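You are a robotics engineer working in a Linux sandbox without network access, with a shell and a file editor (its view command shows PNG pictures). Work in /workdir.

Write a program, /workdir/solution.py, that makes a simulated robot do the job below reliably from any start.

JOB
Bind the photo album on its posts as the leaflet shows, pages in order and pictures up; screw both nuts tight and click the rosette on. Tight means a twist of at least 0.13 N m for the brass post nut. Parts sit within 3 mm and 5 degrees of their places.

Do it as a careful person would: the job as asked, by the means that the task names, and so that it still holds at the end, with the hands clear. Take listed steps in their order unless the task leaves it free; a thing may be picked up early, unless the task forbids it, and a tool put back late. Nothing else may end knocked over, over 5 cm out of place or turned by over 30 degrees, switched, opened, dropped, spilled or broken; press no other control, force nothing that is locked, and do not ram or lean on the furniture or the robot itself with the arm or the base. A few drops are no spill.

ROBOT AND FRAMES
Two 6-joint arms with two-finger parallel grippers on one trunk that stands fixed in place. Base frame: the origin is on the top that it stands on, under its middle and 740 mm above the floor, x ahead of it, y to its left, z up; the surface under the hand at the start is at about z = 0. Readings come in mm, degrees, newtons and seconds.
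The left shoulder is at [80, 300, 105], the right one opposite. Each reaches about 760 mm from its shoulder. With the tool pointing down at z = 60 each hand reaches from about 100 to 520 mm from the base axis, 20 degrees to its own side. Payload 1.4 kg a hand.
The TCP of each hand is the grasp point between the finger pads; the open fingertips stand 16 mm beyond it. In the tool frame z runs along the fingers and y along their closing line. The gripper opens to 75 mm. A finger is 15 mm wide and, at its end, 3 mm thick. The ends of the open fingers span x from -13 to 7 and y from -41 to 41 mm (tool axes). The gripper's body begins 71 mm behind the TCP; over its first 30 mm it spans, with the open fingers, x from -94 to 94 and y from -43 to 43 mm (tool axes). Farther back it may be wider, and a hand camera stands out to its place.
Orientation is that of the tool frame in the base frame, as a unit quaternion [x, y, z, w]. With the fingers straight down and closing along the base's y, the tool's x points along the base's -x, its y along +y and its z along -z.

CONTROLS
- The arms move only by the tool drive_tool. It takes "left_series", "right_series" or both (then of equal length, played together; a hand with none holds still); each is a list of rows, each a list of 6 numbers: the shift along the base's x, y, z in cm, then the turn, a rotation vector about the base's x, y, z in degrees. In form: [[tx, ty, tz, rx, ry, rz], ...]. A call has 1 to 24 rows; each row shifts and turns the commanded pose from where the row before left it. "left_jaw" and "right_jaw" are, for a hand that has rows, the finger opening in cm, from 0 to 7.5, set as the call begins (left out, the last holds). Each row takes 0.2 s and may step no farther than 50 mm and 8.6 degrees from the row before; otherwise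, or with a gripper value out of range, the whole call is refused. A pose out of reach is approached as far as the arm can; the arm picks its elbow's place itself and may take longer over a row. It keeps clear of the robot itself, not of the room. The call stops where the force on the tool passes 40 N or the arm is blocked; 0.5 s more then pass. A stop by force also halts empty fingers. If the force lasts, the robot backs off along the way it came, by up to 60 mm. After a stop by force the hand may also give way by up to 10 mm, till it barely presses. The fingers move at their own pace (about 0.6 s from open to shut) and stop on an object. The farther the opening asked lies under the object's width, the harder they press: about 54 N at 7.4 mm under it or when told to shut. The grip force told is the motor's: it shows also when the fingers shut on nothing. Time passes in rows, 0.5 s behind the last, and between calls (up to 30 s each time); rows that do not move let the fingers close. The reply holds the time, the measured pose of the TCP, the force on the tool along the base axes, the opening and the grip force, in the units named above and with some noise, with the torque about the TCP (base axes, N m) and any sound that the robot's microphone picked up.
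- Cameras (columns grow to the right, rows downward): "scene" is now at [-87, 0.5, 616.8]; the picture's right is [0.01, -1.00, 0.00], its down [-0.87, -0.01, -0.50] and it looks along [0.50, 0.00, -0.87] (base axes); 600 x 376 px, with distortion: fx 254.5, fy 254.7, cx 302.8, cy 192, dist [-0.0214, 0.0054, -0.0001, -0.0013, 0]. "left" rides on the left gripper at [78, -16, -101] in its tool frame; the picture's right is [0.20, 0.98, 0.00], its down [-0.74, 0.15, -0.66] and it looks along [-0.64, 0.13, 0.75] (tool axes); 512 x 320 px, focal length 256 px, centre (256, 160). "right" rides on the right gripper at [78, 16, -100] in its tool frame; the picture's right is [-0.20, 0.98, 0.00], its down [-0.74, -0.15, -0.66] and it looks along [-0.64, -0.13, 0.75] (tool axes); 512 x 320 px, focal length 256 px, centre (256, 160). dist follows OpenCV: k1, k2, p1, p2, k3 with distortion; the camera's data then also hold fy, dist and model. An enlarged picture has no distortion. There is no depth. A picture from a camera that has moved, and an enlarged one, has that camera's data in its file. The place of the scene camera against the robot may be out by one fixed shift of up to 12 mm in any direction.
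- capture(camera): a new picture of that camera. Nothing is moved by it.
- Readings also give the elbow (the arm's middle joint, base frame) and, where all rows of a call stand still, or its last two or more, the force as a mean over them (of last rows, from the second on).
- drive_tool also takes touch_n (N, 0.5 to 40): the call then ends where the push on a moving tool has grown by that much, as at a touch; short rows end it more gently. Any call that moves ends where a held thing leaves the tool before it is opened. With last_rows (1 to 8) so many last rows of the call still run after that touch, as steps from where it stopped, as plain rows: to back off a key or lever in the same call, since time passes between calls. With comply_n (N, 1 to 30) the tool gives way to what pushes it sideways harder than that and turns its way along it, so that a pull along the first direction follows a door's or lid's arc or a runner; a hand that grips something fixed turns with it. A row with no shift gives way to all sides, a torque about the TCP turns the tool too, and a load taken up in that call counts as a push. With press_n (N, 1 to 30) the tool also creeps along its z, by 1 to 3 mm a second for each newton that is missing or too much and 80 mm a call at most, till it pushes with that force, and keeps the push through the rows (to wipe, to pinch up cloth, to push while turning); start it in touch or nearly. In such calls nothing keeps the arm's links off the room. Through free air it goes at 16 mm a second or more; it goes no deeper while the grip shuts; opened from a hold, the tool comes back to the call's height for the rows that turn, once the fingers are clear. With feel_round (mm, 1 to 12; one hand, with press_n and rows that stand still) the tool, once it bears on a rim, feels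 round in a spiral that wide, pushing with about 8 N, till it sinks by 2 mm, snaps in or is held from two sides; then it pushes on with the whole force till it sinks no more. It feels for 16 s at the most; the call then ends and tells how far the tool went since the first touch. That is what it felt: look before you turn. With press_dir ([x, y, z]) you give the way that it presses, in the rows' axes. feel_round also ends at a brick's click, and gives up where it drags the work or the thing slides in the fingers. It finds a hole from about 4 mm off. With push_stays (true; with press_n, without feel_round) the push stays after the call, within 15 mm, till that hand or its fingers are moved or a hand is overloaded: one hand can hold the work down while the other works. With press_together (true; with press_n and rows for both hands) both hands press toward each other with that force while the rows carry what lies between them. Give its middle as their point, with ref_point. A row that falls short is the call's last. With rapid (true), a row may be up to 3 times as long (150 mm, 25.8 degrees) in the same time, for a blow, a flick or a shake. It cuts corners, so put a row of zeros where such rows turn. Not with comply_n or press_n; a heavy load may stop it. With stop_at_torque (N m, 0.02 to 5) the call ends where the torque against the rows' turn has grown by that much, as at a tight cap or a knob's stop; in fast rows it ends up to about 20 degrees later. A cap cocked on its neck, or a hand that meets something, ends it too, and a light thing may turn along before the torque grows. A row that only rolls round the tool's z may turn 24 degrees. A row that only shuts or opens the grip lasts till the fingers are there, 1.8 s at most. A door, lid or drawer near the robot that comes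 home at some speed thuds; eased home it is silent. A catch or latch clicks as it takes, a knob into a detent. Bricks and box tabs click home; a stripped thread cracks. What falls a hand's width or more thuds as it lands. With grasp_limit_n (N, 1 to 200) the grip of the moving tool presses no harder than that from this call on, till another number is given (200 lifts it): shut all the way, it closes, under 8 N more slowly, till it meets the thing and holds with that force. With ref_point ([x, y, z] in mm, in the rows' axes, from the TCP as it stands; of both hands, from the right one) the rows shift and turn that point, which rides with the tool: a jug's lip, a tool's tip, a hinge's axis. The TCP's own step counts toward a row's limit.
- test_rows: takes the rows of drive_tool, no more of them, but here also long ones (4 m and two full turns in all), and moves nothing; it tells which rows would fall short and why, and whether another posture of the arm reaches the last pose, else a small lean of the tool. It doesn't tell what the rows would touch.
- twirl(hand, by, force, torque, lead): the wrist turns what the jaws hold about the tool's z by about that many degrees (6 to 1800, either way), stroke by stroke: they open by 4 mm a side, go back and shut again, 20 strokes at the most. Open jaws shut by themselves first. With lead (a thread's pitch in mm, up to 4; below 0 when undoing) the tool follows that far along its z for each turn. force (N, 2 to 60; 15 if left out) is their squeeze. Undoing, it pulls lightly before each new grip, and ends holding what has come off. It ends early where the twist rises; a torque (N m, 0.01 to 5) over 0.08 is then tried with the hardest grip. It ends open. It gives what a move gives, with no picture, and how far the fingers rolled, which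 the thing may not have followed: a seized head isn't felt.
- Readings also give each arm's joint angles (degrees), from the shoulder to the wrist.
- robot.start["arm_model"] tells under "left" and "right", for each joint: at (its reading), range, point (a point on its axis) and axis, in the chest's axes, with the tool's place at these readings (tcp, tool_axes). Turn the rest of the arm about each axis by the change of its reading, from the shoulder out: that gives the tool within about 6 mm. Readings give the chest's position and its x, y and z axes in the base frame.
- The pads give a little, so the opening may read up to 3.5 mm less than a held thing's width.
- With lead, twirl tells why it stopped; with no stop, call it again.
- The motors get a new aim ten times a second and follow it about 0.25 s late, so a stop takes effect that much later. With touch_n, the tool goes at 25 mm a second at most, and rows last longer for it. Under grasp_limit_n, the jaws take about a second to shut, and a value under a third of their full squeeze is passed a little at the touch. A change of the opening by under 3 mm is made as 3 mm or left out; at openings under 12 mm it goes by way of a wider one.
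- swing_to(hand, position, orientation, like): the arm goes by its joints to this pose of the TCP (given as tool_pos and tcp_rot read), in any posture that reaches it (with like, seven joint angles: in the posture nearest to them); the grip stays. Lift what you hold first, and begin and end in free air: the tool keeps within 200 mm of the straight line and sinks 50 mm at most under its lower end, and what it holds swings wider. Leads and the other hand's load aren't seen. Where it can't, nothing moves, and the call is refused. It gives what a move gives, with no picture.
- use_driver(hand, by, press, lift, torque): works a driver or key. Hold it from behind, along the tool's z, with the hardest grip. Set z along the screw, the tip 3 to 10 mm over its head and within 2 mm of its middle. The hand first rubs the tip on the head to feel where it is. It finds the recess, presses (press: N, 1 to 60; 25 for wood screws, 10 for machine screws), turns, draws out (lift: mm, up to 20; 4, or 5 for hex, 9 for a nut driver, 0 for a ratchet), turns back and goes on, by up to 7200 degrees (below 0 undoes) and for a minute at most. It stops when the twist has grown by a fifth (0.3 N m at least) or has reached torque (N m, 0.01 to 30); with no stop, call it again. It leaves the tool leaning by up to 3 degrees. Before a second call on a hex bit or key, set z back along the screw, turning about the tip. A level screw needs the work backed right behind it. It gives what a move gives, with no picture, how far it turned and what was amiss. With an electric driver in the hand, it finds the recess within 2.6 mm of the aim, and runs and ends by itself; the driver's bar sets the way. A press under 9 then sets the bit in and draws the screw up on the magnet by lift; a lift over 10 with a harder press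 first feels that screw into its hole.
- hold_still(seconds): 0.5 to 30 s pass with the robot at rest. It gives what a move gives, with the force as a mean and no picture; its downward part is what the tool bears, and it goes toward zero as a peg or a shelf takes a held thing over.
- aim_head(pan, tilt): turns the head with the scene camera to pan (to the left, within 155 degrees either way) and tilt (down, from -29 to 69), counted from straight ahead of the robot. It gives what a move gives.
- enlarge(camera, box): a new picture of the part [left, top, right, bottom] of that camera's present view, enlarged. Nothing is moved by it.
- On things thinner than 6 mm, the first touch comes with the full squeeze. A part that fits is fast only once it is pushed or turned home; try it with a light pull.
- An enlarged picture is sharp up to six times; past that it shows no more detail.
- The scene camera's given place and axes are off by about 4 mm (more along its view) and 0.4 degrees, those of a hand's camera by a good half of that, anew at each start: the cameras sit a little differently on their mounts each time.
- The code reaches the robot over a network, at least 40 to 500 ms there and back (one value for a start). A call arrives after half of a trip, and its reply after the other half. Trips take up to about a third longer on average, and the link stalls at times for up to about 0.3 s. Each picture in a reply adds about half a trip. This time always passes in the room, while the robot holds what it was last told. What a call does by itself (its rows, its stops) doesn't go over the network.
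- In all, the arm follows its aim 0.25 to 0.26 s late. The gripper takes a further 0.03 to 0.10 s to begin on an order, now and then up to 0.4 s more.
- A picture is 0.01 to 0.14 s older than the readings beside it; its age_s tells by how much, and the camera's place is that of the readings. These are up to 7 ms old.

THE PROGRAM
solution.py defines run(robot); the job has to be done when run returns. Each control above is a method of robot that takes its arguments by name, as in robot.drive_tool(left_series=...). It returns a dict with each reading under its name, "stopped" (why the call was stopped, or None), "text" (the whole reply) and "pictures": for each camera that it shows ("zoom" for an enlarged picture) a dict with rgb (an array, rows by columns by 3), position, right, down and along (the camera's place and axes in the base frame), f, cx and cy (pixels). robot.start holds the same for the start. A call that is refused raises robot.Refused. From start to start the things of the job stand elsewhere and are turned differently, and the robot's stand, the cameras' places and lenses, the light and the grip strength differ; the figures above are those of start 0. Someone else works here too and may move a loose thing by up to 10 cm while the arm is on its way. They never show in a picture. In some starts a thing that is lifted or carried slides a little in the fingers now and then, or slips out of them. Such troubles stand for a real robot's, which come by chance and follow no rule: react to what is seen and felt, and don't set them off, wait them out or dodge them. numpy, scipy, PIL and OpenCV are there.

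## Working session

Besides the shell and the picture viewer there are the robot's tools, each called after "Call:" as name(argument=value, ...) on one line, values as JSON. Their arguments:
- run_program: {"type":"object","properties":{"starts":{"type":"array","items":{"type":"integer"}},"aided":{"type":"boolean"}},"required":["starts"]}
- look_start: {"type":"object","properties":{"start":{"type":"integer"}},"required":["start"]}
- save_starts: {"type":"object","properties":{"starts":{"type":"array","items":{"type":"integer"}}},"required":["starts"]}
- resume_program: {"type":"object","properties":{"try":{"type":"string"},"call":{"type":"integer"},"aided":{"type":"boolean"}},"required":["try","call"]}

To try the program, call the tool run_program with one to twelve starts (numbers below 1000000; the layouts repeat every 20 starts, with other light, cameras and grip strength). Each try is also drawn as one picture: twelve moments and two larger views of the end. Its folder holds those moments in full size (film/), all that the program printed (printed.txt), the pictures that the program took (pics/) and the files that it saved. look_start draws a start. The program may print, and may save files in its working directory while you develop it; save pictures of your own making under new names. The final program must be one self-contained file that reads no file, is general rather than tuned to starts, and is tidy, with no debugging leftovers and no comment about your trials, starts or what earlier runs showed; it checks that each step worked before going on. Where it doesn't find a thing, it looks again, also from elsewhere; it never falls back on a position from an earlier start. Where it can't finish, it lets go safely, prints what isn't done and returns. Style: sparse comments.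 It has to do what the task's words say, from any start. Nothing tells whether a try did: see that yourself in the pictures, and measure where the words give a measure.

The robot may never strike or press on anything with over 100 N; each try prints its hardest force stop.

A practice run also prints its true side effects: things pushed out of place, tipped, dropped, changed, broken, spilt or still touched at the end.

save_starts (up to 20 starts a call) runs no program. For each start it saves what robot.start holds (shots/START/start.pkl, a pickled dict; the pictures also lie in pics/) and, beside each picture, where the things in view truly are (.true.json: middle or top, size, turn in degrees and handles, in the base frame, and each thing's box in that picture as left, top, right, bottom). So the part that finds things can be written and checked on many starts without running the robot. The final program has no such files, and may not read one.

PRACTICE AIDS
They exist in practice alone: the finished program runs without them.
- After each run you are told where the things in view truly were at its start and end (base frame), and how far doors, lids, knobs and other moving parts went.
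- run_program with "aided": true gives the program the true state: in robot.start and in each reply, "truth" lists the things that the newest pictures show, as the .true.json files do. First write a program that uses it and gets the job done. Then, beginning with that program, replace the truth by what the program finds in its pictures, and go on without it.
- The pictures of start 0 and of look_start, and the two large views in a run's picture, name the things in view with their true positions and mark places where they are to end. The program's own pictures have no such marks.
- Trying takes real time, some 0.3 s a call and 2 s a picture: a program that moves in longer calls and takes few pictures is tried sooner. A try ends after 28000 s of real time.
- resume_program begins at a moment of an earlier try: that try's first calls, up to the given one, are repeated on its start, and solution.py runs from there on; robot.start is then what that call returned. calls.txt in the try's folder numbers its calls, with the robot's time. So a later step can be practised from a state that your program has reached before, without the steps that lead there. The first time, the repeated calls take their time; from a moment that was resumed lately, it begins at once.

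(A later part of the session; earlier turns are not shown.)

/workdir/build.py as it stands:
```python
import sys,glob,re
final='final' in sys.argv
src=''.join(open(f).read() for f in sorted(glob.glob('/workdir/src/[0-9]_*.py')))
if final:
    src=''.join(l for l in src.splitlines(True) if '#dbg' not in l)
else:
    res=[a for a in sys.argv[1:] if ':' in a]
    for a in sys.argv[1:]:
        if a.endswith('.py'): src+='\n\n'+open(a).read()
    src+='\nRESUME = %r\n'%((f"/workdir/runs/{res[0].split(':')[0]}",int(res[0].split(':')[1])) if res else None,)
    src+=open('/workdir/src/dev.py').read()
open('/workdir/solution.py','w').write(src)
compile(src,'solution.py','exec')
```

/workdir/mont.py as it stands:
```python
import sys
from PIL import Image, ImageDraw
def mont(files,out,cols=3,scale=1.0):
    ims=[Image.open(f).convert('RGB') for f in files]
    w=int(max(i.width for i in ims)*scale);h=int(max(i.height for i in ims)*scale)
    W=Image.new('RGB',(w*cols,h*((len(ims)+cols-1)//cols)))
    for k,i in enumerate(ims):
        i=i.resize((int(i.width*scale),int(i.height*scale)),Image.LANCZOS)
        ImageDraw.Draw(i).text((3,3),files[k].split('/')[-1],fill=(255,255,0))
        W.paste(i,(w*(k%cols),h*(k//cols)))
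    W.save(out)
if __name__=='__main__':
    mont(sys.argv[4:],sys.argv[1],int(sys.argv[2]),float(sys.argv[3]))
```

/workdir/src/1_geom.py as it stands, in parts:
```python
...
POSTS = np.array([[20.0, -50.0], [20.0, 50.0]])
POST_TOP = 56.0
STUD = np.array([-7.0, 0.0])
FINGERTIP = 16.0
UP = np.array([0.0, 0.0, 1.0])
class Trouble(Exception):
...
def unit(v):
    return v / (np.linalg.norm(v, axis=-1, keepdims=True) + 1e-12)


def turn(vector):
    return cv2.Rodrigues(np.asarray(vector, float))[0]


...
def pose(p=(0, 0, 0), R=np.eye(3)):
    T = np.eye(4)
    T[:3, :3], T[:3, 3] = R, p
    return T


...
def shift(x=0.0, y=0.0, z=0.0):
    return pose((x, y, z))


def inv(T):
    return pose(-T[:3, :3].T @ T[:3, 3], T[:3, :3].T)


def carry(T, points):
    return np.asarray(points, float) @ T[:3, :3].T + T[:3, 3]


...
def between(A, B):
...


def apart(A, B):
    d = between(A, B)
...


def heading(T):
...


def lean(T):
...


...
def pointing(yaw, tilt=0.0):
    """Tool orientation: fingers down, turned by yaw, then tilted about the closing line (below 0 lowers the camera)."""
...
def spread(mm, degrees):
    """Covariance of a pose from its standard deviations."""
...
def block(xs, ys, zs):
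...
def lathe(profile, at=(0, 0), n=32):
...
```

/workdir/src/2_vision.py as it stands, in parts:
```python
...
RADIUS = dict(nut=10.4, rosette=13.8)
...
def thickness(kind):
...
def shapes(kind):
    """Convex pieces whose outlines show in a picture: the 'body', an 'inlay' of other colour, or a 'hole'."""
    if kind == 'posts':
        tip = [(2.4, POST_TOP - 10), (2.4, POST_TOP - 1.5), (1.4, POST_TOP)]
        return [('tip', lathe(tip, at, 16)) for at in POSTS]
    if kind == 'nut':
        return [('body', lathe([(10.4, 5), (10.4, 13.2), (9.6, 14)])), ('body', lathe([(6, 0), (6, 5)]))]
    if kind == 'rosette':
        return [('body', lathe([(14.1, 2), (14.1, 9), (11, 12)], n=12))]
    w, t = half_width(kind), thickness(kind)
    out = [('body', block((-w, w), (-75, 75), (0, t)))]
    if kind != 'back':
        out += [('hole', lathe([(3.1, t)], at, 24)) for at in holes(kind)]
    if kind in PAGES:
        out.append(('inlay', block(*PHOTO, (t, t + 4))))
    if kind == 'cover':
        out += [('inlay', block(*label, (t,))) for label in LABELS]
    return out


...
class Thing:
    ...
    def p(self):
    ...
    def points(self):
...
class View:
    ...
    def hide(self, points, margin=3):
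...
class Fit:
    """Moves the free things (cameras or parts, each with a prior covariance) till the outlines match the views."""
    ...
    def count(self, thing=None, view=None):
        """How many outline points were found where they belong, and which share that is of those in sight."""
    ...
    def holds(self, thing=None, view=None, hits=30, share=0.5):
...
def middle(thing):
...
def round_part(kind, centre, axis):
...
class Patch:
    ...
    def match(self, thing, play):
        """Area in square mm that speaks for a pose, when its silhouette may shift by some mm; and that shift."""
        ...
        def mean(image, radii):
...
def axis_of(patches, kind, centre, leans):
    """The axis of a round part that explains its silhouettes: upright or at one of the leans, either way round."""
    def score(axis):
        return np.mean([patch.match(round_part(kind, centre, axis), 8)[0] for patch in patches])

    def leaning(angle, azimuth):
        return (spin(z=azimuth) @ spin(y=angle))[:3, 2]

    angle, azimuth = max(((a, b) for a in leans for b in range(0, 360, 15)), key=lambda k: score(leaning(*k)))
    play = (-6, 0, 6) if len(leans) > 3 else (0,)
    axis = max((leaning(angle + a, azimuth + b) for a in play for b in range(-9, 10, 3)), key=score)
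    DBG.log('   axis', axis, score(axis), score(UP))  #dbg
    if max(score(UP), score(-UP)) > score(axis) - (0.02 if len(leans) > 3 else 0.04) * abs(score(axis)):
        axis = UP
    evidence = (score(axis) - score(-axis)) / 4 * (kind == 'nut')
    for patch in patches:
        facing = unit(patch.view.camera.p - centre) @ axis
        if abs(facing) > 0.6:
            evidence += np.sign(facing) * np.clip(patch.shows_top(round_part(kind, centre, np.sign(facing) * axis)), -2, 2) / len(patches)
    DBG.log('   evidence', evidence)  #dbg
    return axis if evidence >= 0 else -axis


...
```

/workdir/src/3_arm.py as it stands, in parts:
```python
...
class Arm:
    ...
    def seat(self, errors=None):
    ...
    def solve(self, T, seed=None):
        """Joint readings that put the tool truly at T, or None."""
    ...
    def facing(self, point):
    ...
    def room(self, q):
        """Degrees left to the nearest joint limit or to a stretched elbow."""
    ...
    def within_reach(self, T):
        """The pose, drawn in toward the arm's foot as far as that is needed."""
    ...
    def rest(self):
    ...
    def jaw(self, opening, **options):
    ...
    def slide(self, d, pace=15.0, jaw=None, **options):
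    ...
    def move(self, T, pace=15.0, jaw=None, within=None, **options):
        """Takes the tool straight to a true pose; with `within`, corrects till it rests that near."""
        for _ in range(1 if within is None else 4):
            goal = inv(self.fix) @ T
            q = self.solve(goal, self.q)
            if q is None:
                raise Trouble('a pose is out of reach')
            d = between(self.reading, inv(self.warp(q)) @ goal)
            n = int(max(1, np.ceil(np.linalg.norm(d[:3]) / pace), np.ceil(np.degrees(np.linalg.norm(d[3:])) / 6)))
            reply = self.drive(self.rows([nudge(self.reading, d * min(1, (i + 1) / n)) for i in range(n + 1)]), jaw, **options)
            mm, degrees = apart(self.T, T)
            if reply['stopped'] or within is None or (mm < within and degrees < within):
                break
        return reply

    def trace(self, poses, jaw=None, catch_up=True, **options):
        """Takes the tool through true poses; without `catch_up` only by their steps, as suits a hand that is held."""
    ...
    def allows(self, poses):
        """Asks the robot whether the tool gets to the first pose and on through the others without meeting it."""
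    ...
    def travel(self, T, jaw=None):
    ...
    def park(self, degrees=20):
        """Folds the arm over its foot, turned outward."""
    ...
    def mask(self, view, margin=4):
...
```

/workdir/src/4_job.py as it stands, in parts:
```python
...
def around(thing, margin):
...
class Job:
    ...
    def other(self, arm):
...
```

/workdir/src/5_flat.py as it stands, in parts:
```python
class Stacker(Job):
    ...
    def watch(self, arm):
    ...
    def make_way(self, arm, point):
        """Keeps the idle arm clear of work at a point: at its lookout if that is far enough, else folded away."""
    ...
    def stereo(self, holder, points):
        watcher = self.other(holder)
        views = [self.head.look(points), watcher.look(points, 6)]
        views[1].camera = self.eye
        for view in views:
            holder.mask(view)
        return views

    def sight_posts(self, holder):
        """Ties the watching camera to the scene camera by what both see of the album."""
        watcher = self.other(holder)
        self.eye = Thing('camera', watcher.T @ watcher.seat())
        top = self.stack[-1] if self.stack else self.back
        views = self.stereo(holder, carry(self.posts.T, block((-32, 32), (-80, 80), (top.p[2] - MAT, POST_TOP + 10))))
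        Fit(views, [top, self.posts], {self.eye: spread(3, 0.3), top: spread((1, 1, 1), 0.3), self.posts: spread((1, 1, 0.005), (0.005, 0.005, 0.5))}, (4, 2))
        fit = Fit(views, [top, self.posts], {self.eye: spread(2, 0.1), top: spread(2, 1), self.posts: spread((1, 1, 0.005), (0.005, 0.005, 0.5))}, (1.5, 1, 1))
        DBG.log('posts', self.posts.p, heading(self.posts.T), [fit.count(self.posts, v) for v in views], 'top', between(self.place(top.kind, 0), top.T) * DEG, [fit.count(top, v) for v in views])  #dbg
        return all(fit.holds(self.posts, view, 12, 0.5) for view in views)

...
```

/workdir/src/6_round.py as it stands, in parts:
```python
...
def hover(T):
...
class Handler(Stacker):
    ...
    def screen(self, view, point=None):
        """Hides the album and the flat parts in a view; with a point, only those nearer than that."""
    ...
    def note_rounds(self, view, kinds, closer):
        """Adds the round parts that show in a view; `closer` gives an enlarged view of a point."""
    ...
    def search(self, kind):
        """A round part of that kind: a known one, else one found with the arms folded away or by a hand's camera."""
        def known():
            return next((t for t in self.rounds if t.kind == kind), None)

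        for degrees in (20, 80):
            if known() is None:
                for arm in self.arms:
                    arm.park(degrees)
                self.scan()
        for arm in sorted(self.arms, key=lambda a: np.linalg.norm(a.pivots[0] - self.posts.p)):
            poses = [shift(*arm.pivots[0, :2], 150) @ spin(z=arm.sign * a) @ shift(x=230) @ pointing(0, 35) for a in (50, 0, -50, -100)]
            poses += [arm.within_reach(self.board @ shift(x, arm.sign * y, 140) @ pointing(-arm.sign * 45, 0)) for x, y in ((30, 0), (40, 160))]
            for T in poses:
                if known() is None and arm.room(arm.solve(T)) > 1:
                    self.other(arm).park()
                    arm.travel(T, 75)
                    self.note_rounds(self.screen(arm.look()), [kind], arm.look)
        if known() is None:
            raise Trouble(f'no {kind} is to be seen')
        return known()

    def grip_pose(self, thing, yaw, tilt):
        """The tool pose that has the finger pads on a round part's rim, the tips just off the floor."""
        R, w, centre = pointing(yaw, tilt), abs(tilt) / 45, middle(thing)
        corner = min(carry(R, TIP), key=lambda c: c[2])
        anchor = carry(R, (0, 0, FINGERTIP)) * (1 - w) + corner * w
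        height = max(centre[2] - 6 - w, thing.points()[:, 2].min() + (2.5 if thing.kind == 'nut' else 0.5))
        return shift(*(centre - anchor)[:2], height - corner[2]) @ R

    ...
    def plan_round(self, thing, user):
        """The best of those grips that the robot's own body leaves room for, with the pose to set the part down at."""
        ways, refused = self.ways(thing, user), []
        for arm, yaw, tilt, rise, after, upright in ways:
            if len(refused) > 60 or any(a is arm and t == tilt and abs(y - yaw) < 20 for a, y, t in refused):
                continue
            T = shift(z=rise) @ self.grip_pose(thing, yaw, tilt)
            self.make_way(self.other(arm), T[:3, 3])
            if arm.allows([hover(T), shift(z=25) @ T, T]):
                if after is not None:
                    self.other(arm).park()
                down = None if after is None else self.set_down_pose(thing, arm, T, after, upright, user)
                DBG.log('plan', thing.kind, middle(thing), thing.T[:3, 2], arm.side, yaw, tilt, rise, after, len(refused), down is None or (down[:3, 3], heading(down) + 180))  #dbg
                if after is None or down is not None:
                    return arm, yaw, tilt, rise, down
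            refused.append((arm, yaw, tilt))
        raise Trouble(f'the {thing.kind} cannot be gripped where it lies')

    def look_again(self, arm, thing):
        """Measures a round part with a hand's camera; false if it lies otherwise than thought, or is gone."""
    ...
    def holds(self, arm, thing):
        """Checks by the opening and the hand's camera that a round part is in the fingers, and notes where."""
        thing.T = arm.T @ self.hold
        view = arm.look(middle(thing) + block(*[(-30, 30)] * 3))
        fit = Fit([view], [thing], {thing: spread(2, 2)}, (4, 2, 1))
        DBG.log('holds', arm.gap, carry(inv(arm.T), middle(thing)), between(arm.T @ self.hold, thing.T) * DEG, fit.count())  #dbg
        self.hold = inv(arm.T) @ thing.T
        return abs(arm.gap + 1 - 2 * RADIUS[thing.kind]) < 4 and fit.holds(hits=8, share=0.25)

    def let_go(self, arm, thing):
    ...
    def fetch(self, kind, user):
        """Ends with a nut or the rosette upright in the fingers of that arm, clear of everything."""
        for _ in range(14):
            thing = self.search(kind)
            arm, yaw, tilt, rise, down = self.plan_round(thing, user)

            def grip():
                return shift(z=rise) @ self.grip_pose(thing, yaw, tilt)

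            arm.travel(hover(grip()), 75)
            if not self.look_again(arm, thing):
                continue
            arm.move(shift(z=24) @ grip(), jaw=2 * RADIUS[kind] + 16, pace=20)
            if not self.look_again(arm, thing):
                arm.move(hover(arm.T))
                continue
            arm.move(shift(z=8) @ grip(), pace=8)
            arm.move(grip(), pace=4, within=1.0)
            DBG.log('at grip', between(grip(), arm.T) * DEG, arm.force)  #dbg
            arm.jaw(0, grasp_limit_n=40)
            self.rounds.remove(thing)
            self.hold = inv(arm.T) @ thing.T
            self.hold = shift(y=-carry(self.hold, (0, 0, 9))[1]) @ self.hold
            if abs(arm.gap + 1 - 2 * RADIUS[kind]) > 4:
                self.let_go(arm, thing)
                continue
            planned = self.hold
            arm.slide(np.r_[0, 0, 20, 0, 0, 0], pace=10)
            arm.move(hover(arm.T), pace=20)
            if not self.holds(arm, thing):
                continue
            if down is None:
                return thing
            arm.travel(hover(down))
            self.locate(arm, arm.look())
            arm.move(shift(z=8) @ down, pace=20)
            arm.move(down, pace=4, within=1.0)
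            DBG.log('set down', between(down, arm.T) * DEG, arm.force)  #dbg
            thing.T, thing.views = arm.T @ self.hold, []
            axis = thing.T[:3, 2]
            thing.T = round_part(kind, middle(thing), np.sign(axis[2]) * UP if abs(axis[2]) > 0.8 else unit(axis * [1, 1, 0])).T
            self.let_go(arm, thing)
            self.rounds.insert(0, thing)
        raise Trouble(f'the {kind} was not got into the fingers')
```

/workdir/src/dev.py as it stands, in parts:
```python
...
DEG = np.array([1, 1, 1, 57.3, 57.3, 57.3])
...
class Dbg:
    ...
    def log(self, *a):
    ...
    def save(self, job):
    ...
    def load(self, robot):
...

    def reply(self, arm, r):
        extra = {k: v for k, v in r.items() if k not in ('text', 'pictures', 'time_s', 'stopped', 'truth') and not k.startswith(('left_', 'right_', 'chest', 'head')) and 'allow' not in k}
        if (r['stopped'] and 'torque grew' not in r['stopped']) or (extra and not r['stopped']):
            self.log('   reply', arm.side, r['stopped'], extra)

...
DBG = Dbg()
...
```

```bash
cd /workdir
cat > src/7_fit.py <<'E'


TIGHT = 0.28


class Binder(Handler):
    """Screws the nuts down and clicks the rosette on. Places 0 and 1 are the posts, place 2 is the stud."""

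    def target(self, k):
        if k < 2:
            return carry(self.posts.T, (*POSTS[k], POST_TOP))
        return carry(self.stack[-1].T, (*STUD, thickness('cover') + STUD_HEIGHT))

    def over(self, k, yaw, height):
        """The upright tool pose that has the held part's underside that high over a post or the stud."""
        R = pointing(yaw)
        return shift(*(self.target(k) + height * UP - carry(R, self.hold[:3, 3]))) @ R

    def anchor(self, arm, others=()):
        """Corrects a hand's pose by its own view of the cover; gives the view, or None."""
        cover = self.stack[-1]
        view = arm.look(np.vstack([around(cover, 3), carry(arm.T, block((-25, 25), (-25, 25), (0, 25)))]))
        fit = Fit([view], [cover, *others], {view.camera: spread((3, 3, 2), 0.3)}, (5, 2, 1, 1))
        DBG.log('   anchor', between(arm.T @ arm.seat(), view.camera.T) * DEG, fit.count())  #dbg
        if not fit.holds(hits=50, share=0.4):
            return None
        arm.fix = view.camera.T @ inv(arm.T @ arm.seat()) @ arm.fix
        return view

    def from_side(self, arm, points):
        view = self.other(arm).look(points, 6)
        view.camera = self.eye
        arm.mask(view)
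        return view

    def track_round(self, arm, thing, k):
        """Measures the held part against the album with both hands' cameras."""
        for _ in range(3):
            own, point = self.anchor(arm), self.target(k)
            thing.T = arm.T @ self.hold
            if own is not None:
                side = self.from_side(arm, np.vstack([around(thing, 12), point]))
                side.hide(point + lathe([(3, 0), (3, -12)], n=8), 1)
                fit = Fit([own, side], [thing], {thing: spread(2, 2)}, (4, 2, 1, 1))
                DBG.log('   track', between(arm.T @ self.hold, thing.T) * DEG, fit.count(thing, own), fit.count(thing, side), 'in hand', carry(inv(arm.T), middle(thing)), 'miss', thing.p - point, 'lean', lean(thing.T), arm.force)  #dbg
                if all(fit.holds(thing, view, 8, 0.25) for view in (own, side)):
                    self.hold = inv(arm.T) @ thing.T
                    return thing.p - point
            arm.rest()
        raise Trouble(f'the {thing.kind} is not seen in the fingers')

    def put_on(self, arm, thing, k, depth):
        """Lines the held part up over a post or the stud and slides it on that far."""
        yaw = max((-105, -90, -120, -135, -75), key=lambda a: min(4, *(arm.room(arm.solve(self.over(k, a, h))) for h in (0, 16))))
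        arm.travel(arm.within_reach(hover(shift(y=150 * arm.sign) @ self.over(k, yaw, 0))))
        self.watch(self.other(arm))
        if not self.sight_posts(arm):
            raise Trouble('the posts are not in sight')
        arm.travel(hover(self.over(k, yaw, 0)))
        pushes = 0
        for i in range(24):
            miss = self.track_round(arm, thing, k)
            if miss[2] < -depth:
                return
            if miss[2] < 4 and np.linalg.norm(miss[:2]) < (0.7 + 0.04 * i if miss[2] > -1.5 else 2) and pushes < 4:
                pushes, gain, height = pushes + 1, 0.5, min(miss[2], 1) - 3.5
            else:
                pushes, gain, height = 0, 0.8, 2.5
            arm.slide(between(arm.T, self.over(k, yaw, height)) * [gain, gain, 1, 1, 1, 0], pace=4)
        raise Trouble(f'the {thing.kind} does not go on')

    def at_post(self, arm, k, yaw):
        """The tool pose that has the pads on a nut on post k, leaning outward if the arm's reach asks for that."""
        top = self.target(k)
        across = np.cross(unit((top - arm.pivots[0]) * [1, 1, 0]), UP)
        for angle in np.radians(np.arange(0, 10, 0.5)):
            T = pose(top, turn(across * angle)) @ pointing(yaw) @ shift(2, 0, -11.5)
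            if arm.room(arm.solve(T)) > 2.5:
                break
        return T

    def arc(self, arm, k, end, step):
        start = end + (heading(arm.T) - end) % 360 - 180
        start -= 360 * round((start - self.yaw_to(arm, k)) / 360)
        return [self.at_post(arm, k, yaw) for yaw in np.linspace(start, end, int(abs(end - start) / step) + 2)]

    def yaw_to(self, arm, k):
        return np.degrees(arm.facing(self.target(k))[0] * arm.axes[0, 2])

    def depth(self, arm, nut, k):
        """How far a nut's underside is below the tip of its post; None if it isn't seen there."""
        view = self.from_side(arm, self.target(k) + block(*[(-25, 25)] * 3))
        nut.T = shift(*self.target(k)[:2], nut.p[2])
        fit = Fit([view], [nut], {nut: spread((0.3, 0.3, 3), 0.2)}, (5, 2, 1))
        DBG.log('depth', nut.p - self.target(k), fit.count(), DBG.truth(self.robot, 'nut'))  #dbg
        return self.target(k)[2] - nut.p[2] if fit.holds(hits=15, share=0.25) else None

    def regrip(self, arm, nut, k, yaw, squeeze, look=False):
        arm.trace(self.arc(arm, k, yaw, 23), rapid=True)
        for _ in range(2):
            if look:
                self.anchor(arm, [nut])
            if apart(arm.T, self.at_post(arm, k, yaw))[0] > 1.5:
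                arm.move(self.at_post(arm, k, yaw), within=1.5)
            arm.jaw(0, grasp_limit_n=squeeze)
            DBG.log('regrip', between(self.at_post(arm, k, yaw), arm.T) * DEG, arm.gap, arm.force)  #dbg
            if abs(arm.gap + 1 - 2 * RADIUS['nut']) < 3:
                return
            arm.jaw(40)
            look = True
        raise Trouble('the fingers do not find the nut on its post')

    def wind(self, arm, k, yaw, step, torque):
        """Turns the gripped nut clockwise to that yaw and lets go; tells whether the twist has reached the torque."""
        poses = self.arc(arm, k, yaw, step)
        poses = [shift(z=-i / len(poses) * (step > 8)) @ T for i, T in enumerate(poses)]
        stop = arm.trace(poses, catch_up=False, rapid=step > 8, stop_at_torque=torque)['stopped'] or ''
        DBG.log('wind', torque, stop[:60], heading(arm.T) % 360 - 180, between(poses[-1], arm.T)[:3], arm.gap, arm.force, arm.twist)  #dbg
        arm.jaw(40)
        return 'torque' in stop, bool(stop)

    def screw(self, arm, nut, k):
        """Runs a nut down in long strokes under a light grip, then tightens it in short ones under a hard grip."""
        middle_yaw, depths, pulls = self.yaw_to(arm, k), [], 0
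        arm.jaw(40)
        for i in range(40):
            DBG.save(self)  #dbg
            if pulls:
                self.regrip(arm, nut, k, middle_yaw + 70, 200, True)
                reached, _ = self.wind(arm, k, middle_yaw + 40, 3, TIGHT if pulls < 5 else 0.6 * TIGHT)
                pulls = 0 if pulls == 5 else pulls + 1
            else:
                self.regrip(arm, nut, k, middle_yaw + 95, 25, i == 0)
                reached, pulls = False, int(self.wind(arm, k, middle_yaw - 95, 15, 0.1)[1])
            depths.append(self.depth(arm, nut, k))
            if depths[-3:] == [None] * 3:
                raise Trouble('the nut is not on its post')
            seated = depths[-1] is None or depths[-1] > 8.5
            if reached and seated:
                break
            pulls *= seated
        else:
            raise Trouble('a nut does not come tight')
        arm.move(shift(z=22) @ self.at_post(arm, k, heading(arm.T) + 180))
        self.fitted.append(nut)
E
python3 - <<'E'
import re
def sub(f,a,b,n=1):
    s=open(f).read(); assert a in s,(f,a); open(f,'w').write(s.replace(a,b))
sub('/workdir/src/1_geom.py',"STUD = np.array([-7.0, 0.0])","STUD, STUD_HEIGHT = np.array([-7.0, 0.0]), 6.0")
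sub('/workdir/src/2_vision.py',"[(10.4, 5), (10.4, 13.2), (9.6, 14)]","[(10.25, 5), (10.25, 13.2), (9.5, 14)]")
sub('/workdir/src/2_vision.py',"return np.mean([patch.match(round_part(kind, centre, axis), 8)[0] for patch in patches])","return sum(patch.match(round_part(kind, centre, axis), 8)[0] for patch in patches)")
sub('/workdir/src/2_vision.py',"> score(axis) - (0.02 if len(leans) > 3 else 0.04) * abs(score(axis)):","> score(axis) - (0.02 if len(leans) > 3 else 0.04) * abs(score(axis)) / len(patches) ** 0.7:")
sub('/workdir/src/2_vision.py',"evidence = (score(axis) - score(-axis)) / 4 * (kind == 'nut')","evidence = (score(axis) - score(-axis)) / 4 / len(patches) * (kind == 'nut')")
sub('/workdir/src/dev.py',"    def reply(self","""    def truth(self, robot, word):
        r = robot.calls[-1][2] if robot.calls[-1] else {}
        return [(t['centre'], t['yaw'], t['tilt']) for t in r.get('truth', []) if word in t['name']]

    def reply(self""")
sub('/workdir/src/6_round.py',"anchor = carry(R, (0, 0, FINGERTIP)) * (1 - w)","anchor = carry(R, (-1.5, 0, FINGERTIP)) * (1 - w)")
sub('/workdir/src/6_round.py',"""            self.make_way(self.other(arm), T[:3, 3])
            if arm.allows([hover(T), shift(z=25) @ T, T]):
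                if after is not None:
                    self.other(arm).park()
""","""            self.other(arm).park()
            if arm.allows([hover(T), shift(z=25) @ T, T]):
""")
sub('/workdir/src/6_round.py',"""            thing.T, thing.views = arm.T @ self.hold, []
            axis = thing.T[:3, 2]
            thing.T = round_part(kind, middle(thing), np.sign(axis[2]) * UP if abs(axis[2]) > 0.8 else unit(axis * [1, 1, 0])).T
            self.let_go(arm, thing)
            self.rounds.insert(0, thing)
""","""            thing.T = arm.T @ self.hold
            self.let_go(arm, thing)
            arm.park()
            self.note_rounds(self.screen(self.head.look(middle(thing) + block((-70, 70), (-70, 70), (0,)))), [kind], self.head.look)
            self.rounds.sort(key=lambda t: np.linalg.norm(t.p - thing.p))
""")
sub('/workdir/src/6_round.py',"""            if not self.look_again(arm, thing):
                continue
            arm.move(shift(z=24)""","""            if tilt > -25 and not self.look_again(arm, thing):
                continue
            arm.move(shift(z=24)""")
sub('/workdir/src/6_round.py',"            planned = self.hold\n","")
E
cat > /tmp/e12.py <<'E'
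def run(robot):
    job = DBG.load(robot)
    job.__class__ = Binder
    arm=job.arms[0];nut=job.nut
    job.put_on(arm,nut,0,5)
    job.screw(arm,nut,0)
    DBG.save(job)
    job.nut=nut=job.fetch('nut',arm)
    DBG.save(job)
E
python3 build.py 019_start0:553 /tmp/e12.py
```

```text
(no output)
```

Call:
resume_program(try="019_start0", call=553, aided=true)

```text
start 0: the program ran to its end; ended at 635 s after 6 calls; force stops 0; side effects: album nut1 is still touched; picture: runs/027_start0/film.png
truly, at the start (base frame, mm): blue album page middle [341.0, 282.0, 23.0], turned -90.0 degrees; brown spacer strip middle [255.0, -108.0, 21.0], turned -90.0 degrees; yellow album page middle [515.0, -108.0, 23.0], turned -90.0 degrees; brown spacer strip middle [305.0, -108.0, 21.0], turned -90.0 degrees; pink album page middle [515.0, 282.0, 23.0], turned -90.0 degrees; brown spacer strip middle [355.0, -108.0, 21.0], turned -90.0 degrees; green album page middle [254.0, 282.0, 23.0], turned -90.0 degrees; brown spacer strip middle [455.0, 87.0, 21.0], turned -90.0 degrees; orange album page middle [428.0, -108.0, 23.0], turned -90.0 degrees; brown spacer strip middle [505.0, 87.0, 21.0], turned -90.0 degrees; teal front cover middle [428.0, 282.0, 24.0], turned -90.0 degrees; brass post nut middle [187.0, 244.0, 10.0], turned -90.0 degrees; brass post nut middle [143.0, 143.0, 7.0], turned 139.0 degrees; red rosette stud middle [239.0, 66.0, 15.0], turned -153.0 degrees; letter e block middle [418.0, -282.0, 21.0], turned -93.0 degrees; heart block middle [344.0, -282.0, 21.0], turned -89.0 degrees
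truly, at the end (base frame, mm): blue album page middle [350.0, 88.0, 17.0], turned -90.0 degrees; yellow album page middle [351.0, 88.0, 24.0], turned -90.0 degrees; brown spacer strip middle [370.0, 87.0, 26.0], turned -90.0 degrees; pink album page middle [350.0, 87.0, 31.0], turned -90.0 degrees; brown spacer strip middle [370.0, 87.0, 33.0], turned -90.0 degrees; green album page middle [350.0, 88.0, 38.0], turned -90.0 degrees; brown spacer strip middle [371.0, 87.0, 40.0], turned -90.0 degrees; orange album page middle [351.0, 87.0, 45.0], turned -90.0 degrees; brown spacer strip middle [371.0, 87.0, 47.0], turned -90.0 degrees; teal front cover middle [351.0, 87.0, 54.0], turned -90.0 degrees; brass post nut middle [213.0, 184.0, 20.0], turned -176.0 degrees; brass post nut middle [368.0, 188.0, 89.0], turned 70.0 degrees; red rosette stud middle [239.0, 66.0, 15.0], turned -153.0 degrees; teal back cover middle [350.0, 87.0, 37.0], turned -90.0 degrees; grey project board middle [380.0, 87.0, 10.0], turned -90.0 degrees; letter k block middle [270.0, -282.0, 21.0], turned -85.0 degrees
^^^^^^^^^^^
  File "solution.py", line 1524, in put_on
    raise Trouble('the posts are not in sight')
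<run_path>.Trouble: the posts are not in sight
 real 7s
```

```bash
cd /workdir && grep -v -e SAVED -e anchor runs/027_start0/log.txt | cut -c1-210
```

```text
[557 633s 6r] locate right 0 (81, 0.72)
[557 633s 6r] locate right 4 (81, 0.72)
[559 633s 8r] posts [360.16  91.2    9.  ] 0.23 [(14, 0.48), (36, 1.0)] top [ 0.01  0.49 41.43 -0.19 -0.54  0.05] [(299, 0.85), (246, 0.65)]
Traceback (most recent call last):
  File "solution.py", line 1748, in run
    _run(rec)
    ~~~~^^^^^
  File "solution.py", line 1624, in run
    job.put_on(arm,nut,0,5)
    ~~~~~~~~~~^^^^^^^^^^^^^
  File "solution.py", line 1524, in put_on
    raise Trouble('the posts are not in sight')
<run_path>.Trouble: the posts are not in sight
```

```bash
cd /workdir && cat replay.py | head -40; rm -rf /tmp/ov; python3 replay.py 027_start0 559 from=019_start0:553 2>&1 | tail -3 | cut -c1-200; ls /tmp/ov
```

```text
"""replay.py RUNDIR [upto] [old] [from=STATE_RUNDIR:N]"""
import sys,pickle,os,shutil
run=sys.argv[1];d=f'/workdir/runs/{run}'
src=open(d+'/solution.py' if 'old' in sys.argv else '/workdir/solution.py').read()
G={'__name__':'sol'};exec(compile(src,'solution.py','exec'),G)
old=pickle.load(open(d+'/rec.pkl','rb'))
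nums=[int(a) for a in sys.argv[2:] if a.isdigit()]
fr=[a[5:] for a in sys.argv if a.startswith('from=')]
if fr:
    r,_,n=fr[0].rpartition(':');G['RESUME']=(f'/workdir/runs/{r or run}',int(n))
elif 'old' not in sys.argv: G['RESUME']=None
shutil.rmtree('/tmp/ov',ignore_errors=True);os.makedirs('/tmp/ov')
G['DBG'].draw='/tmp/ov'
class R:
    class Refused(Exception):pass
    def __getattr__(s,n): raise SystemExit('end of record')
G['_run'](G['Recorder'](R(),old,min([len(old)-1]+nums)))
  File "solution.py", line 1524, in put_on
    raise Trouble('the posts are not in sight')
sol.Trouble: the posts are not in sight
0557.png
0558.png
0559.png
```

```bash
cd /workdir && python3 mont.py /tmp/m.png 2 0.6 /tmp/ov/0558.png /tmp/ov/0559.png
```

```text
(no output)
```

View /tmp/m.png

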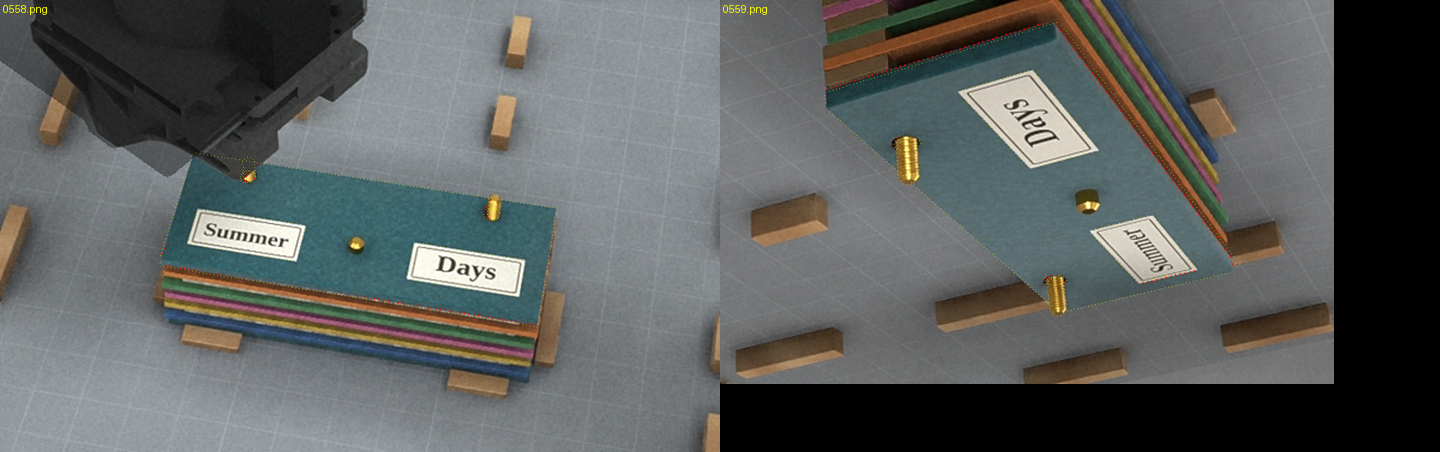

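```bash
cd /workdir && cat > sub.py <<'E'
def sub(f,a,b):
    f='/workdir/src/'+f
    s=open(f).read(); assert s.count(a)==1,(f,s.count(a),a); open(f,'w').write(s.replace(a,b))
E
python3 - <<'E'
from sub import sub
sub('7_fit.py',"hover(shift(y=150 * arm.sign) @ self.over(k, yaw, 0))","hover(shift(y=170 * arm.sign) @ self.over(2, yaw, 0))")
sub('5_flat.py',"""        Fit(views, [top, self.posts], {self.eye: spread(3, 0.3)""","""        for view in views:
            for nut in self.fitted:
                view.hide(nut.points(), 2)
        Fit(views, [top, self.posts], {self.eye: spread(3, 0.3)""")
sub('5_flat.py',"return all(fit.holds(self.posts, view, 12, 0.5) for view in views)","return all(fit.holds(top, view, 80, 0.4) if top.kind == 'cover' else fit.holds(self.posts, view, 12, 0.4) for view in views)")
E
python3 build.py 019_start0:553 /tmp/e12.py
```

```text
(no output)
```

Call:
resume_program(try="019_start0", call=553, aided=true)

```text
start 0: the program ran to its end; ended at 883 s after 148 calls; force stops 0; side effects: album nut0 is still touched; picture: runs/028_start0/film.png
truly, at the start (base frame, mm): blue album page middle [341.0, 282.0, 23.0], turned -90.0 degrees; brown spacer strip middle [255.0, -108.0, 21.0], turned -90.0 degrees; yellow album page middle [515.0, -108.0, 23.0], turned -90.0 degrees; brown spacer strip middle [305.0, -108.0, 21.0], turned -90.0 degrees; pink album page middle [515.0, 282.0, 23.0], turned -90.0 degrees; brown spacer strip middle [355.0, -108.0, 21.0], turned -90.0 degrees; green album page middle [254.0, 282.0, 23.0], turned -90.0 degrees; brown spacer strip middle [455.0, 87.0, 21.0], turned -90.0 degrees; orange album page middle [428.0, -108.0, 23.0], turned -90.0 degrees; brown spacer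 strip middle [505.0, 87.0, 21.0], turned -90.0 degrees; teal front cover middle [428.0, 282.0, 24.0], turned -90.0 degrees; brass post nut middle [187.0, 244.0, 10.0], turned -90.0 degrees; brass post nut middle [143.0, 143.0, 7.0], turned 139.0 degrees; red rosette stud middle [239.0, 66.0, 15.0], turned -153.0 degrees; letter e block middle [418.0, -282.0, 21.0], turned -93.0 degrees; heart block middle [344.0, -282.0, 21.0], turned -89.0 degrees
truly, at the end (base frame, mm): blue album page middle [349.0, 88.0, 17.0], turned -90.0 degrees; yellow album page middle [350.0, 88.0, 24.0], turned -90.0 degrees; pink album page middle [350.0, 87.0, 31.0], turned -90.0 degrees; green album page middle [349.0, 88.0, 38.0], turned -90.0 degrees; orange album page middle [350.0, 87.0, 45.0], turned -90.0 degrees; teal front cover middle [350.0, 88.0, 54.0], turned -90.0 degrees; brass post nut middle [263.0, 141.0, 85.0], turned -20.0 degrees; brass post nut middle [370.0, 37.0, 61.0], turned 25.0 degrees; red rosette stud middle [239.0, 66.0, 15.0], turned -153.0 degrees; letter o block middle [270.0, -357.0, 21.0], turned -96.0 degrees; teal back cover middle [349.0, 87.0, 37.0], turned -90.0 degrees; letter t block middle [344.0, -357.0, 21.0], turned -87.0 degrees; grey project board middle [380.0, 87.0, 10.0], turned -90.0 degrees; letter k block middle [270.0, -282.0, 21.0], turned -85.0 degrees; heart block middle [344.0, -282.0, 21.0], turned -89.0 degrees; letter w block middle [418.0, -357.0, 21.0], turned -91.0 degrees
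.14  0.03] [-1.7  0.3 -0.9]
[701 882s 548r] holds 19.6 [-1.6   0.39 10.62] [-0.34  0.14  0.31 -0.46  0.07 -0.16] (26, 0.44)
[701 882s 548r] SAVED 701
 real 548s
```

```bash
cd /workdir && grep -v -e SAVED -e anchor runs/028_start0/log.txt | cut -c1-190
```

```text
[557 633s 7r] locate right 0 (78, 0.7)
[557 633s 7r] locate right 4 (79, 0.7)
[559 633s 9r] posts [360.26  91.23   9.  ] 0.16 [(28, 0.97), (36, 1.0)] top [-0.06  0.43 41.43 -0.23 -0.55  0.06] [(311, 0.88), (242, 0.64)]
[562 637s 12r]    track [ 0.02  0.5   0.72 -0.33  0.36 -0.02] (23, 0.41) (34, 0.45) in hand [0.82 0.62 9.8 ] miss [-0.21 -1.53 14.05] lean 1.02 [-3.8  4.1 -1.4]
[565 640s 14r]    track [ 0.23 -0.05  0.08 -0.16 -0.47  0.04] (21, 0.38) (31, 0.46) in hand [0.87 0.76 9.72] miss [-1.32  1.29  4.07] lean 0.44 [ 0.  -0.8  1. ]
[568 642s 16r]    track [-0.01 -0.03 -0.06  0.03 -0.23  0.04] (20, 0.36) (32, 0.47) in hand [0.81 0.74 9.79] miss [-0.37  0.36  2.82] lean 0.56 [-2.3  3.  -0.4]
[571 644s 24r]    track [ 0.14 -0.06  0.07 -0.52 -0.13  0.03] (24, 0.43) (29, 0.52) in hand [0.89 0.83 9.71] miss [ 0.72 -0.24 -2.29] lean 1.34 [ 0.9 -0.4  1.1]
[574 646s 35r]    track [-0.41  0.22  0.07  0.38  0.45 -0.02] (20, 0.36) (30, 0.51) in hand [0.86 0.46 9.64] miss [ 0.38 -0.27 -5.72] lean 0.53 [ 2.2 -2.4  2.3]
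[581 658s 48r] regrip [ 0.02  0.93 -0.48  0.28  0.05  0.34] 19.5 [0.  0.5 0. ]
[582 662s 69r] wind 0.1  -133.34 [-1.11 -1.66  0.09] 19.5 [ 2.2 -4.1  5.9] 0.05
[584 664s 76r] depth [ 0.2  -0.07 -6.35] (40, 0.47) [([213.0, 184.0, 20.0], -176.0, 90), ([370.0, 38.0, 65.0], -119.0, 0)]
[588 671s 88r] regrip [-0.43 -1.01  1.35  0.01  0.04  0.54] 19.9 [ 0.2  0.2 -0.6]
[589 676s 113r] wind 0.1  -133.44 [-0.48 -2.    1.7 ] 19.7 [ 3.  -4.2  4.8] 0.07
[591 677s 117r] depth [ 0.78 -0.31 -6.42] (51, 0.54) [([213.0, 184.0, 20.0], -176.0, 90), ([371.0, 38.0, 65.0], 52.0, 0)]
[593 683s 124r] regrip [ 0.13  1.18 -2.09  0.2  -0.01 -0.49] 20.2 [ 3.5 -3.1 -0.3]
[594 687s 147r] wind 0.1  -133.45 [-0.02 -1.1  -1.15] 20.2 [ 3.5 -4.1  0.7] 0.05
[596 688s 151r] depth [ 0.72 -0.28 -6.77] (50, 0.53) [([213.0, 184.0, 20.0], -176.0, 90), ([371.0, 38.0, 64.0], -137.0, 0)]
[598 694s 157r] regrip [ 0.18  0.92  0.38  0.44 -0.   -0.23] 19.5 [-2.7  1.6 -0.2]
[599 699s 183r] wind 0.1  -133.35 [-0.26 -0.86  0.65] 19.5 [ 3.2 -4.3  4. ] 0.02
[601 700s 187r] depth [ 0.88 -0.36 -7.17] (56, 0.6) [([213.0, 184.0, 20.0], -176.0, 90), ([371.0, 38.0, 64.0], 32.0, 0)]
[604 707s 194r] regrip [-0.94 -1.3   1.37  0.06  0.19  0.28] 19.9 [-2.5  2.4 -0.4]
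[605 712s 215r] wind 0.1  -133.33 [-0.45 -1.58  1.76] 19.7 [-4.5  3.3  0.1] 0.06
[607 713s 218r] depth [ 0.8  -0.34 -7.76] (43, 0.46) [([213.0, 184.0, 20.0], -176.0, 90), ([371.0, 37.0, 63.0], -156.0, 0)]
[610 719s 224r] regrip [-0.42  0.13  1.13  0.02  0.04  0.18] 20.0 [-1.5 -0.4  0.2]
[611 724s 246r] wind 0.1  -133.69 [-1.1  -1.51  1.61] 20.0 [ 2.7 -4.   3.6] 0.05
[613 725s 249r] depth [ 0.84 -0.34 -8.13] (53, 0.59) [([213.0, 184.0, 20.0], -176.0, 90), ([370.0, 38.0, 63.0], 14.0, 0)]
[616 732s 256r] regrip [-0.01 -0.05  0.42  0.03  0.04  0.33] 19.5 [-4.6  3.2  0.4]
[617 737s 278r] wind 0.1  -133.7 [-0.97 -1.99  0.76] 19.5 [ 4.5 -4.7  4.9] 0.04
[619 738s 283r] depth [ 0.68 -0.28 -8.54] (33, 0.36) [([213.0, 184.0, 20.0], -176.0, 90), ([371.0, 38.0, 63.0], -177.0, 0)]
[621 744s 289r] regrip [ 0.17  0.46  0.57  0.18  0.24 -0.23] 19.7 [ 3.6 -2.1  1.4]
[622 748s 310r] wind 0.1  -133.44 [-0.11 -1.25  0.89] 19.6 [ 1.7 -3.2  3.7] 0.03
[624 750s 314r] depth [ 0.59 -0.24 -9.  ] (31, 0.34) [([213.0, 184.0, 20.0], -176.0, 90), ([371.0, 38.0, 62.0], -3.0, 0)]
[627 756s 321r] regrip [-0.03  0.55  0.84  0.09 -0.06  0.03] 20.2 [-1.5  0.6 -0.1]
[628 760s 341r] wind 0.1  -133.33 [-0.4  -1.07  1.17] 20.0 [-3.3  1.5 -0.3] 0.02
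[630 762s 345r] depth [ 0.79 -0.33 -9.39] (38, 0.4) [([213.0, 184.0, 20.0], -176.0, 90), ([371.0, 38.0, 62.0], 169.0, 0)]
[633 768s 352r] regrip [ 0.07 -0.04  1.48 -0.02  0.13 -0.08] 19.7 [-3.7  2.2 -0.7]
[634 773s 373r] wind 0.1  -133.33 [-0.25 -1.18  2.21] 19.7 [ 0.8 -0.3  1.3] 0.07
[636 774s 377r] depth [ 0.89 -0.38 -9.74] (42, 0.42) [([213.0, 184.0, 20.0], -176.0, 90), ([371.0, 38.0, 61.0], -23.0, 0)]
[639 780s 384r] regrip [ 0.09  0.4   0.46 -0.32  0.23  0.27] 19.6 [-1.6  1.2  1. ]
[640 784s 403r] wind 0.1  -133.69 [-0.63 -1.4   1.6 ] 19.5 [ 3.2 -5.3  4.2] 0.02
[642 786s 406r] depth [  0.87  -0.37 -10.18] (37, 0.37) [([213.0, 184.0, 20.0], -176.0, 90), ([371.0, 38.0, 61.0], 150.0, 0)]
[645 792s 411r] regrip [ 0.08  0.68  1.4  -0.26 -0.13  0.02] 20.0 [-0.3 -0.1  0.2]
[646 796s 430r] wind 0.1 stopped in row 7 (left hand): the torque grew by the amount  -35.53 [-2.68 -1.79  2.4 ] 19.5 [ 1.9 -1.9  1. ] -0.08
[648 798s 433r] depth [  0.     0.   -10.18] (0, 0.0) [([213.0, 184.0, 20.0], -176.0, 90), ([370.0, 38.0, 61.0], 69.0, 0)]
[652 803s 437r] regrip [ 0.8  -0.36  0.61 -0.2  -0.18  0.14] 19.5 [-0.3 -0.2  0.4]
[653 807s 452r] wind 0.28  2.29 [ 0.28 -1.08  0.95] 19.2 [-4.5  3.3  0.3] 0.14
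[655 808s 455r] depth [  0.43  -0.17 -10.59] (22, 0.47) [([213.0, 184.0, 20.0], -176.0, 90), ([370.0, 37.0, 61.0], 46.0, 0)]
[658 812s 459r] regrip [-0.48 -1.04 -0.16 -0.22 -0.37 -0.81] 19.3 [-2.2  0.1 -0.2]
[659 816s 478r] wind 0.28 stopped in row 10 (left hand): the torque grew by the amount 8.61 [-1.29 -2.19  0.26] 19.3 [ 3.3 -3.   1.5] -0.04
[661 817s 480r] depth [  0.57  -0.22 -11.03] (32, 0.57) [([213.0, 184.0, 20.0], -176.0, 90), ([370.0, 37.0, 61.0], 25.0, 0)]
[665 823s 484r] plan nut [222.58 190.92  19.38] [-0.05  1.   -0.  ] left 273.0 -38.0 0 38.0 0 (array([270.42, 147.28,  29.41]), 90.0)
[668 830s 487r]    axis [-0.05  1.    0.  ] 302.9 268.2
[668 830s 487r]    evidence 4.13
[668 830s 487r]    axis [-0.05  1.    0.  ] 318.32 273.58
[668 830s 487r]    evidence 4.13
[668 830s 487r]    round nut [223.31 190.96  20.01] [-0.05  1.    0.  ] (59, 0.64) 178.71
[670 834s 489r] at grip [ 0.01  0.65  0.47 -0.06 -0.15 -0.02] [0.4 0.1 1.3]
[674 839s 497r] holds 19.6 [-1.39  0.2  11.61] [ 0.16 -0.05  0.04 -0.04 -0.06 -0.25] (23, 0.34)
[675 842s 499r]    reply left None {'left hand out of reach, approached as far as the arm can': "row 8 (row 8: the arm would meet the robot's body; short by 3.0 mm and 5.0 degrees)"}
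[678 848s 504r] locate left 0 (129, 0.71)
[678 848s 504r] cam left miss [-0.83 -0.56 -0.68 -0.23  0.21  0.43] sd [0.96 1.18 0.94]
[683 855s 520r] set down [-1.91 -0.14  0.87 -0.58  0.83  0.5 ] [-0.5  6.5 30.2]
[684 857s 526r]    reply left None {'left hand out of reach, approached as far as the arm can': "row 1 (row 1: the arm can't take that pose from this posture; short by 0.0 mm and 3.0 degrees
[689 864s 534r]    axis [-0.69 -0.27  0.67] 181.19 182.44
[689 864s 534r]    evidence 1.79
[689 864s 534r]    axis [-0.71 -0.23  0.67] 181.94 182.97
[689 864s 534r]    evidence 1.88
[689 864s 534r]    round nut [274.39 146.14  14.77] [ 0. -0.  1.] (35, 0.61) 183.32
[690 864s 537r] plan nut [272.22 145.34  18.5 ] [ 0. -0.  1.] left 60 0 0 None 0 True
[692 870s 539r]    axis [-0.71 -0.23  0.67] 365.55 367.41
[692 870s 539r]    evidence 2.08
[692 870s 539r]    axis [-0.71 -0.23  0.67] 365.7 366.51
[692 870s 539r]    evidence 2.07
[692 870s 539r]    round nut [272.6  145.83  17.91] [-0. -0.  1.] (48, 0.6) 185.96
[694 872s 540r]    axis [-0.71 -0.23  0.67] 548.05 551.47
[694 872s 540r]    evidence 2.0
[694 872s 541r]    axis [-0.71 -0.23  0.67] 542.95 546.34
[694 872s 541r]    evidence 2.0
[694 872s 541r]    round nut [272.66 145.37  17.82] [-0.  0.  1.] (46, 0.62) 179.57
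[697 877s 543r] at grip [-0.2   0.02 -0.12 -0.09 -0.14  0.03] [-1.7  0.3 -0.9]
[701 882s 548r] holds 19.6 [-1.6   0.39 10.62] [-0.34  0.14  0.31 -0.46  0.07 -0.16] (26, 0.44)
```

```bash
cd /workdir && python3 - <<'E'
from sub import sub
sub('3_arm.py',"if reply['stopped'] or within is None or (mm < within and degrees < within):","if reply['stopped'] or within is None or (mm < within and degrees < within) or self.force[2] > 12:")
sub('6_round.py',"""            arm.move(shift(z=8) @ down, pace=20)
            arm.move(down, pace=4, within=1.0)
""","""            arm.move(shift(z=14) @ down, pace=20)
            arm.move(shift(z=6) @ down, pace=4)
            arm.slide(np.r_[0, 0, down[2, 3] - 1.5 - arm.T[2, 3], 0, 0, 0], pace=2, touch_n=10)
""")
sub('7_fit.py',"        for i in range(40):\n            DBG.save(self)  #dbg\n","        for i in range(40):\n")
E
cat > /tmp/e13.py <<'E'
def run(robot):
    job = DBG.load(robot)
    arm=job.arms[0];nut=job.nut
    job.put_on(arm,nut,1,5)
    job.screw(arm,nut,1)
    DBG.save(job)
    job.ros=job.fetch('rosette',arm)
    DBG.save(job)
    job.put_on(arm,job.ros,2,-3.5)
    DBG.save(job)
E
python3 build.py 028_start0:701 /tmp/e13.py
```

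```text
(no output)
```

Call:
resume_program(try="028_start0", call=701, aided=true)

```text
start 0: the program ran to its end; ended at 907 s after 20 calls; force stops 0; side effects: album nut0 is still touched; picture: runs/029_start0/film.png
truly, at the start (base frame, mm): blue album page middle [341.0, 282.0, 23.0], turned -90.0 degrees; brown spacer strip middle [255.0, -108.0, 21.0], turned -90.0 degrees; yellow album page middle [515.0, -108.0, 23.0], turned -90.0 degrees; brown spacer strip middle [305.0, -108.0, 21.0], turned -90.0 degrees; pink album page middle [515.0, 282.0, 23.0], turned -90.0 degrees; brown spacer strip middle [355.0, -108.0, 21.0], turned -90.0 degrees; green album page middle [254.0, 282.0, 23.0], turned -90.0 degrees; brown spacer strip middle [455.0, 87.0, 21.0], turned -90.0 degrees; orange album page middle [428.0, -108.0, 23.0], turned -90.0 degrees; brown spacer strip middle [505.0, 87.0, 21.0], turned -90.0 degrees; teal front cover middle [428.0, 282.0, 24.0], turned -90.0 degrees; brass post nut middle [187.0, 244.0, 10.0], turned -90.0 degrees; brass post nut middle [143.0, 143.0, 7.0], turned 139.0 degrees; red rosette stud middle [239.0, 66.0, 15.0], turned -153.0 degrees; letter e block middle [418.0, -282.0, 21.0], turned -93.0 degrees; heart block middle [344.0, -282.0, 21.0], turned -89.0 degrees
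truly, at the end (base frame, mm): blue album page middle [349.0, 88.0, 17.0], turned -90.0 degrees; yellow album page middle [350.0, 88.0, 24.0], turned -90.0 degrees; pink album page middle [350.0, 87.0, 31.0], turned -90.0 degrees; brown spacer strip middle [369.0, 87.0, 33.0], turned -90.0 degrees; green album page middle [349.0, 88.0, 38.0], turned -90.0 degrees; orange album page middle [350.0, 87.0, 45.0], turned -90.0 degrees; brown spacer strip middle [370.0, 87.0, 47.0], turned -90.0 degrees; teal front cover middle [350.0, 88.0, 54.0], turned -90.0 degrees; brass post nut middle [367.0, 137.0, 74.0], turned 175.0 degrees; brass post nut middle [370.0, 37.0, 61.0], turned 25.0 degrees; red rosette stud middle [239.0, 66.0, 15.0], turned -153.0 degrees; teal back cover middle [349.0, 87.0, 37.0], turned -90.0 degrees; grey project board middle [380.0, 87.0, 10.0], turned -90.0 degrees; letter k block middle [270.0, -282.0, 21.0], turned -85.0 degrees; heart block middle [344.0, -282.0, 21.0], turned -89.0 degrees; letter e block middle [418.0, -282.0, 21.0], turned -93.0 degrees
", line 1520, in track_round
    raise Trouble(f'the {thing.kind} is not seen in the fingers')
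<run_path>.Trouble: the nut is not seen in the fingers
 real 34s
```

```bash
cd /workdir && grep -v -e anchor -e regrip -e evidence -e ' axis' runs/029_start0/log.txt | awk 'NR<12 || !/wind 0.1  /' | cut -c1-190
```

```text
[706 895s 597r] locate right 0 (64, 0.57)
[706 895s 597r] locate right 4 (67, 0.59)
[708 895s 599r] posts [359.31  91.1    9.  ] 0.36 [(15, 1.0), (17, 1.0)] top [-0.13  1.09 41.66 -0.23 -0.28 -0.58] [(308, 0.96), (217, 0.65)]
[711 898s 603r]    track [ 0.02 -0.59 -0.75 -0.61 -0.12 -0.01] (26, 0.43) (31, 0.49) in hand [-2.06  0.52 11.36] miss [-1.61 -2.25 12.9 ] lean 0.54 [-4.   2.8 -2.4]
[714 901s 607r]    track [ 0.28  1.62  2.11  0.34 -0.38  0.02] (23, 0.38) (10, 0.16) in hand [-0.49  0.32  9.26] miss [-2.16  1.57  5.22] lean 0.41 [ 1.  -1.1  0.2]
[717 903s 610r]    track [ 0.3   1.63  2.15  0.36 -0.3   0.03] (22, 0.37) (10, 0.16) in hand [-0.48  0.35  9.22] miss [-2.28  1.6   5.1 ] lean 0.4 [ 0.7 -0.5  1.3]
[720 905s 613r]    track [ 0.28  1.54  2.04  0.32 -0.33 -0.03] (22, 0.37) (10, 0.16) in hand [-0.57  0.35  9.33] miss [-2.33  1.61  5.04] lean 0.44 [ 0.8 -0.2 -0.2]
Traceback (most recent call last):
  File "solution.py", line 1752, in run
    _run(rec)
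    ~~~~^^^^^
  File "solution.py", line 1626, in run
    job.put_on(arm,nut,1,5)
    ~~~~~~~~~~^^^^^^^^^^^^^
  File "solution.py", line 1532, in put_on
    miss = self.track_round(arm, thing, k)
  File "solution.py", line 1520, in track_round
    raise Trouble(f'the {thing.kind} is not seen in the fingers')
<run_path>.Trouble: the nut is not seen in the fingers
```

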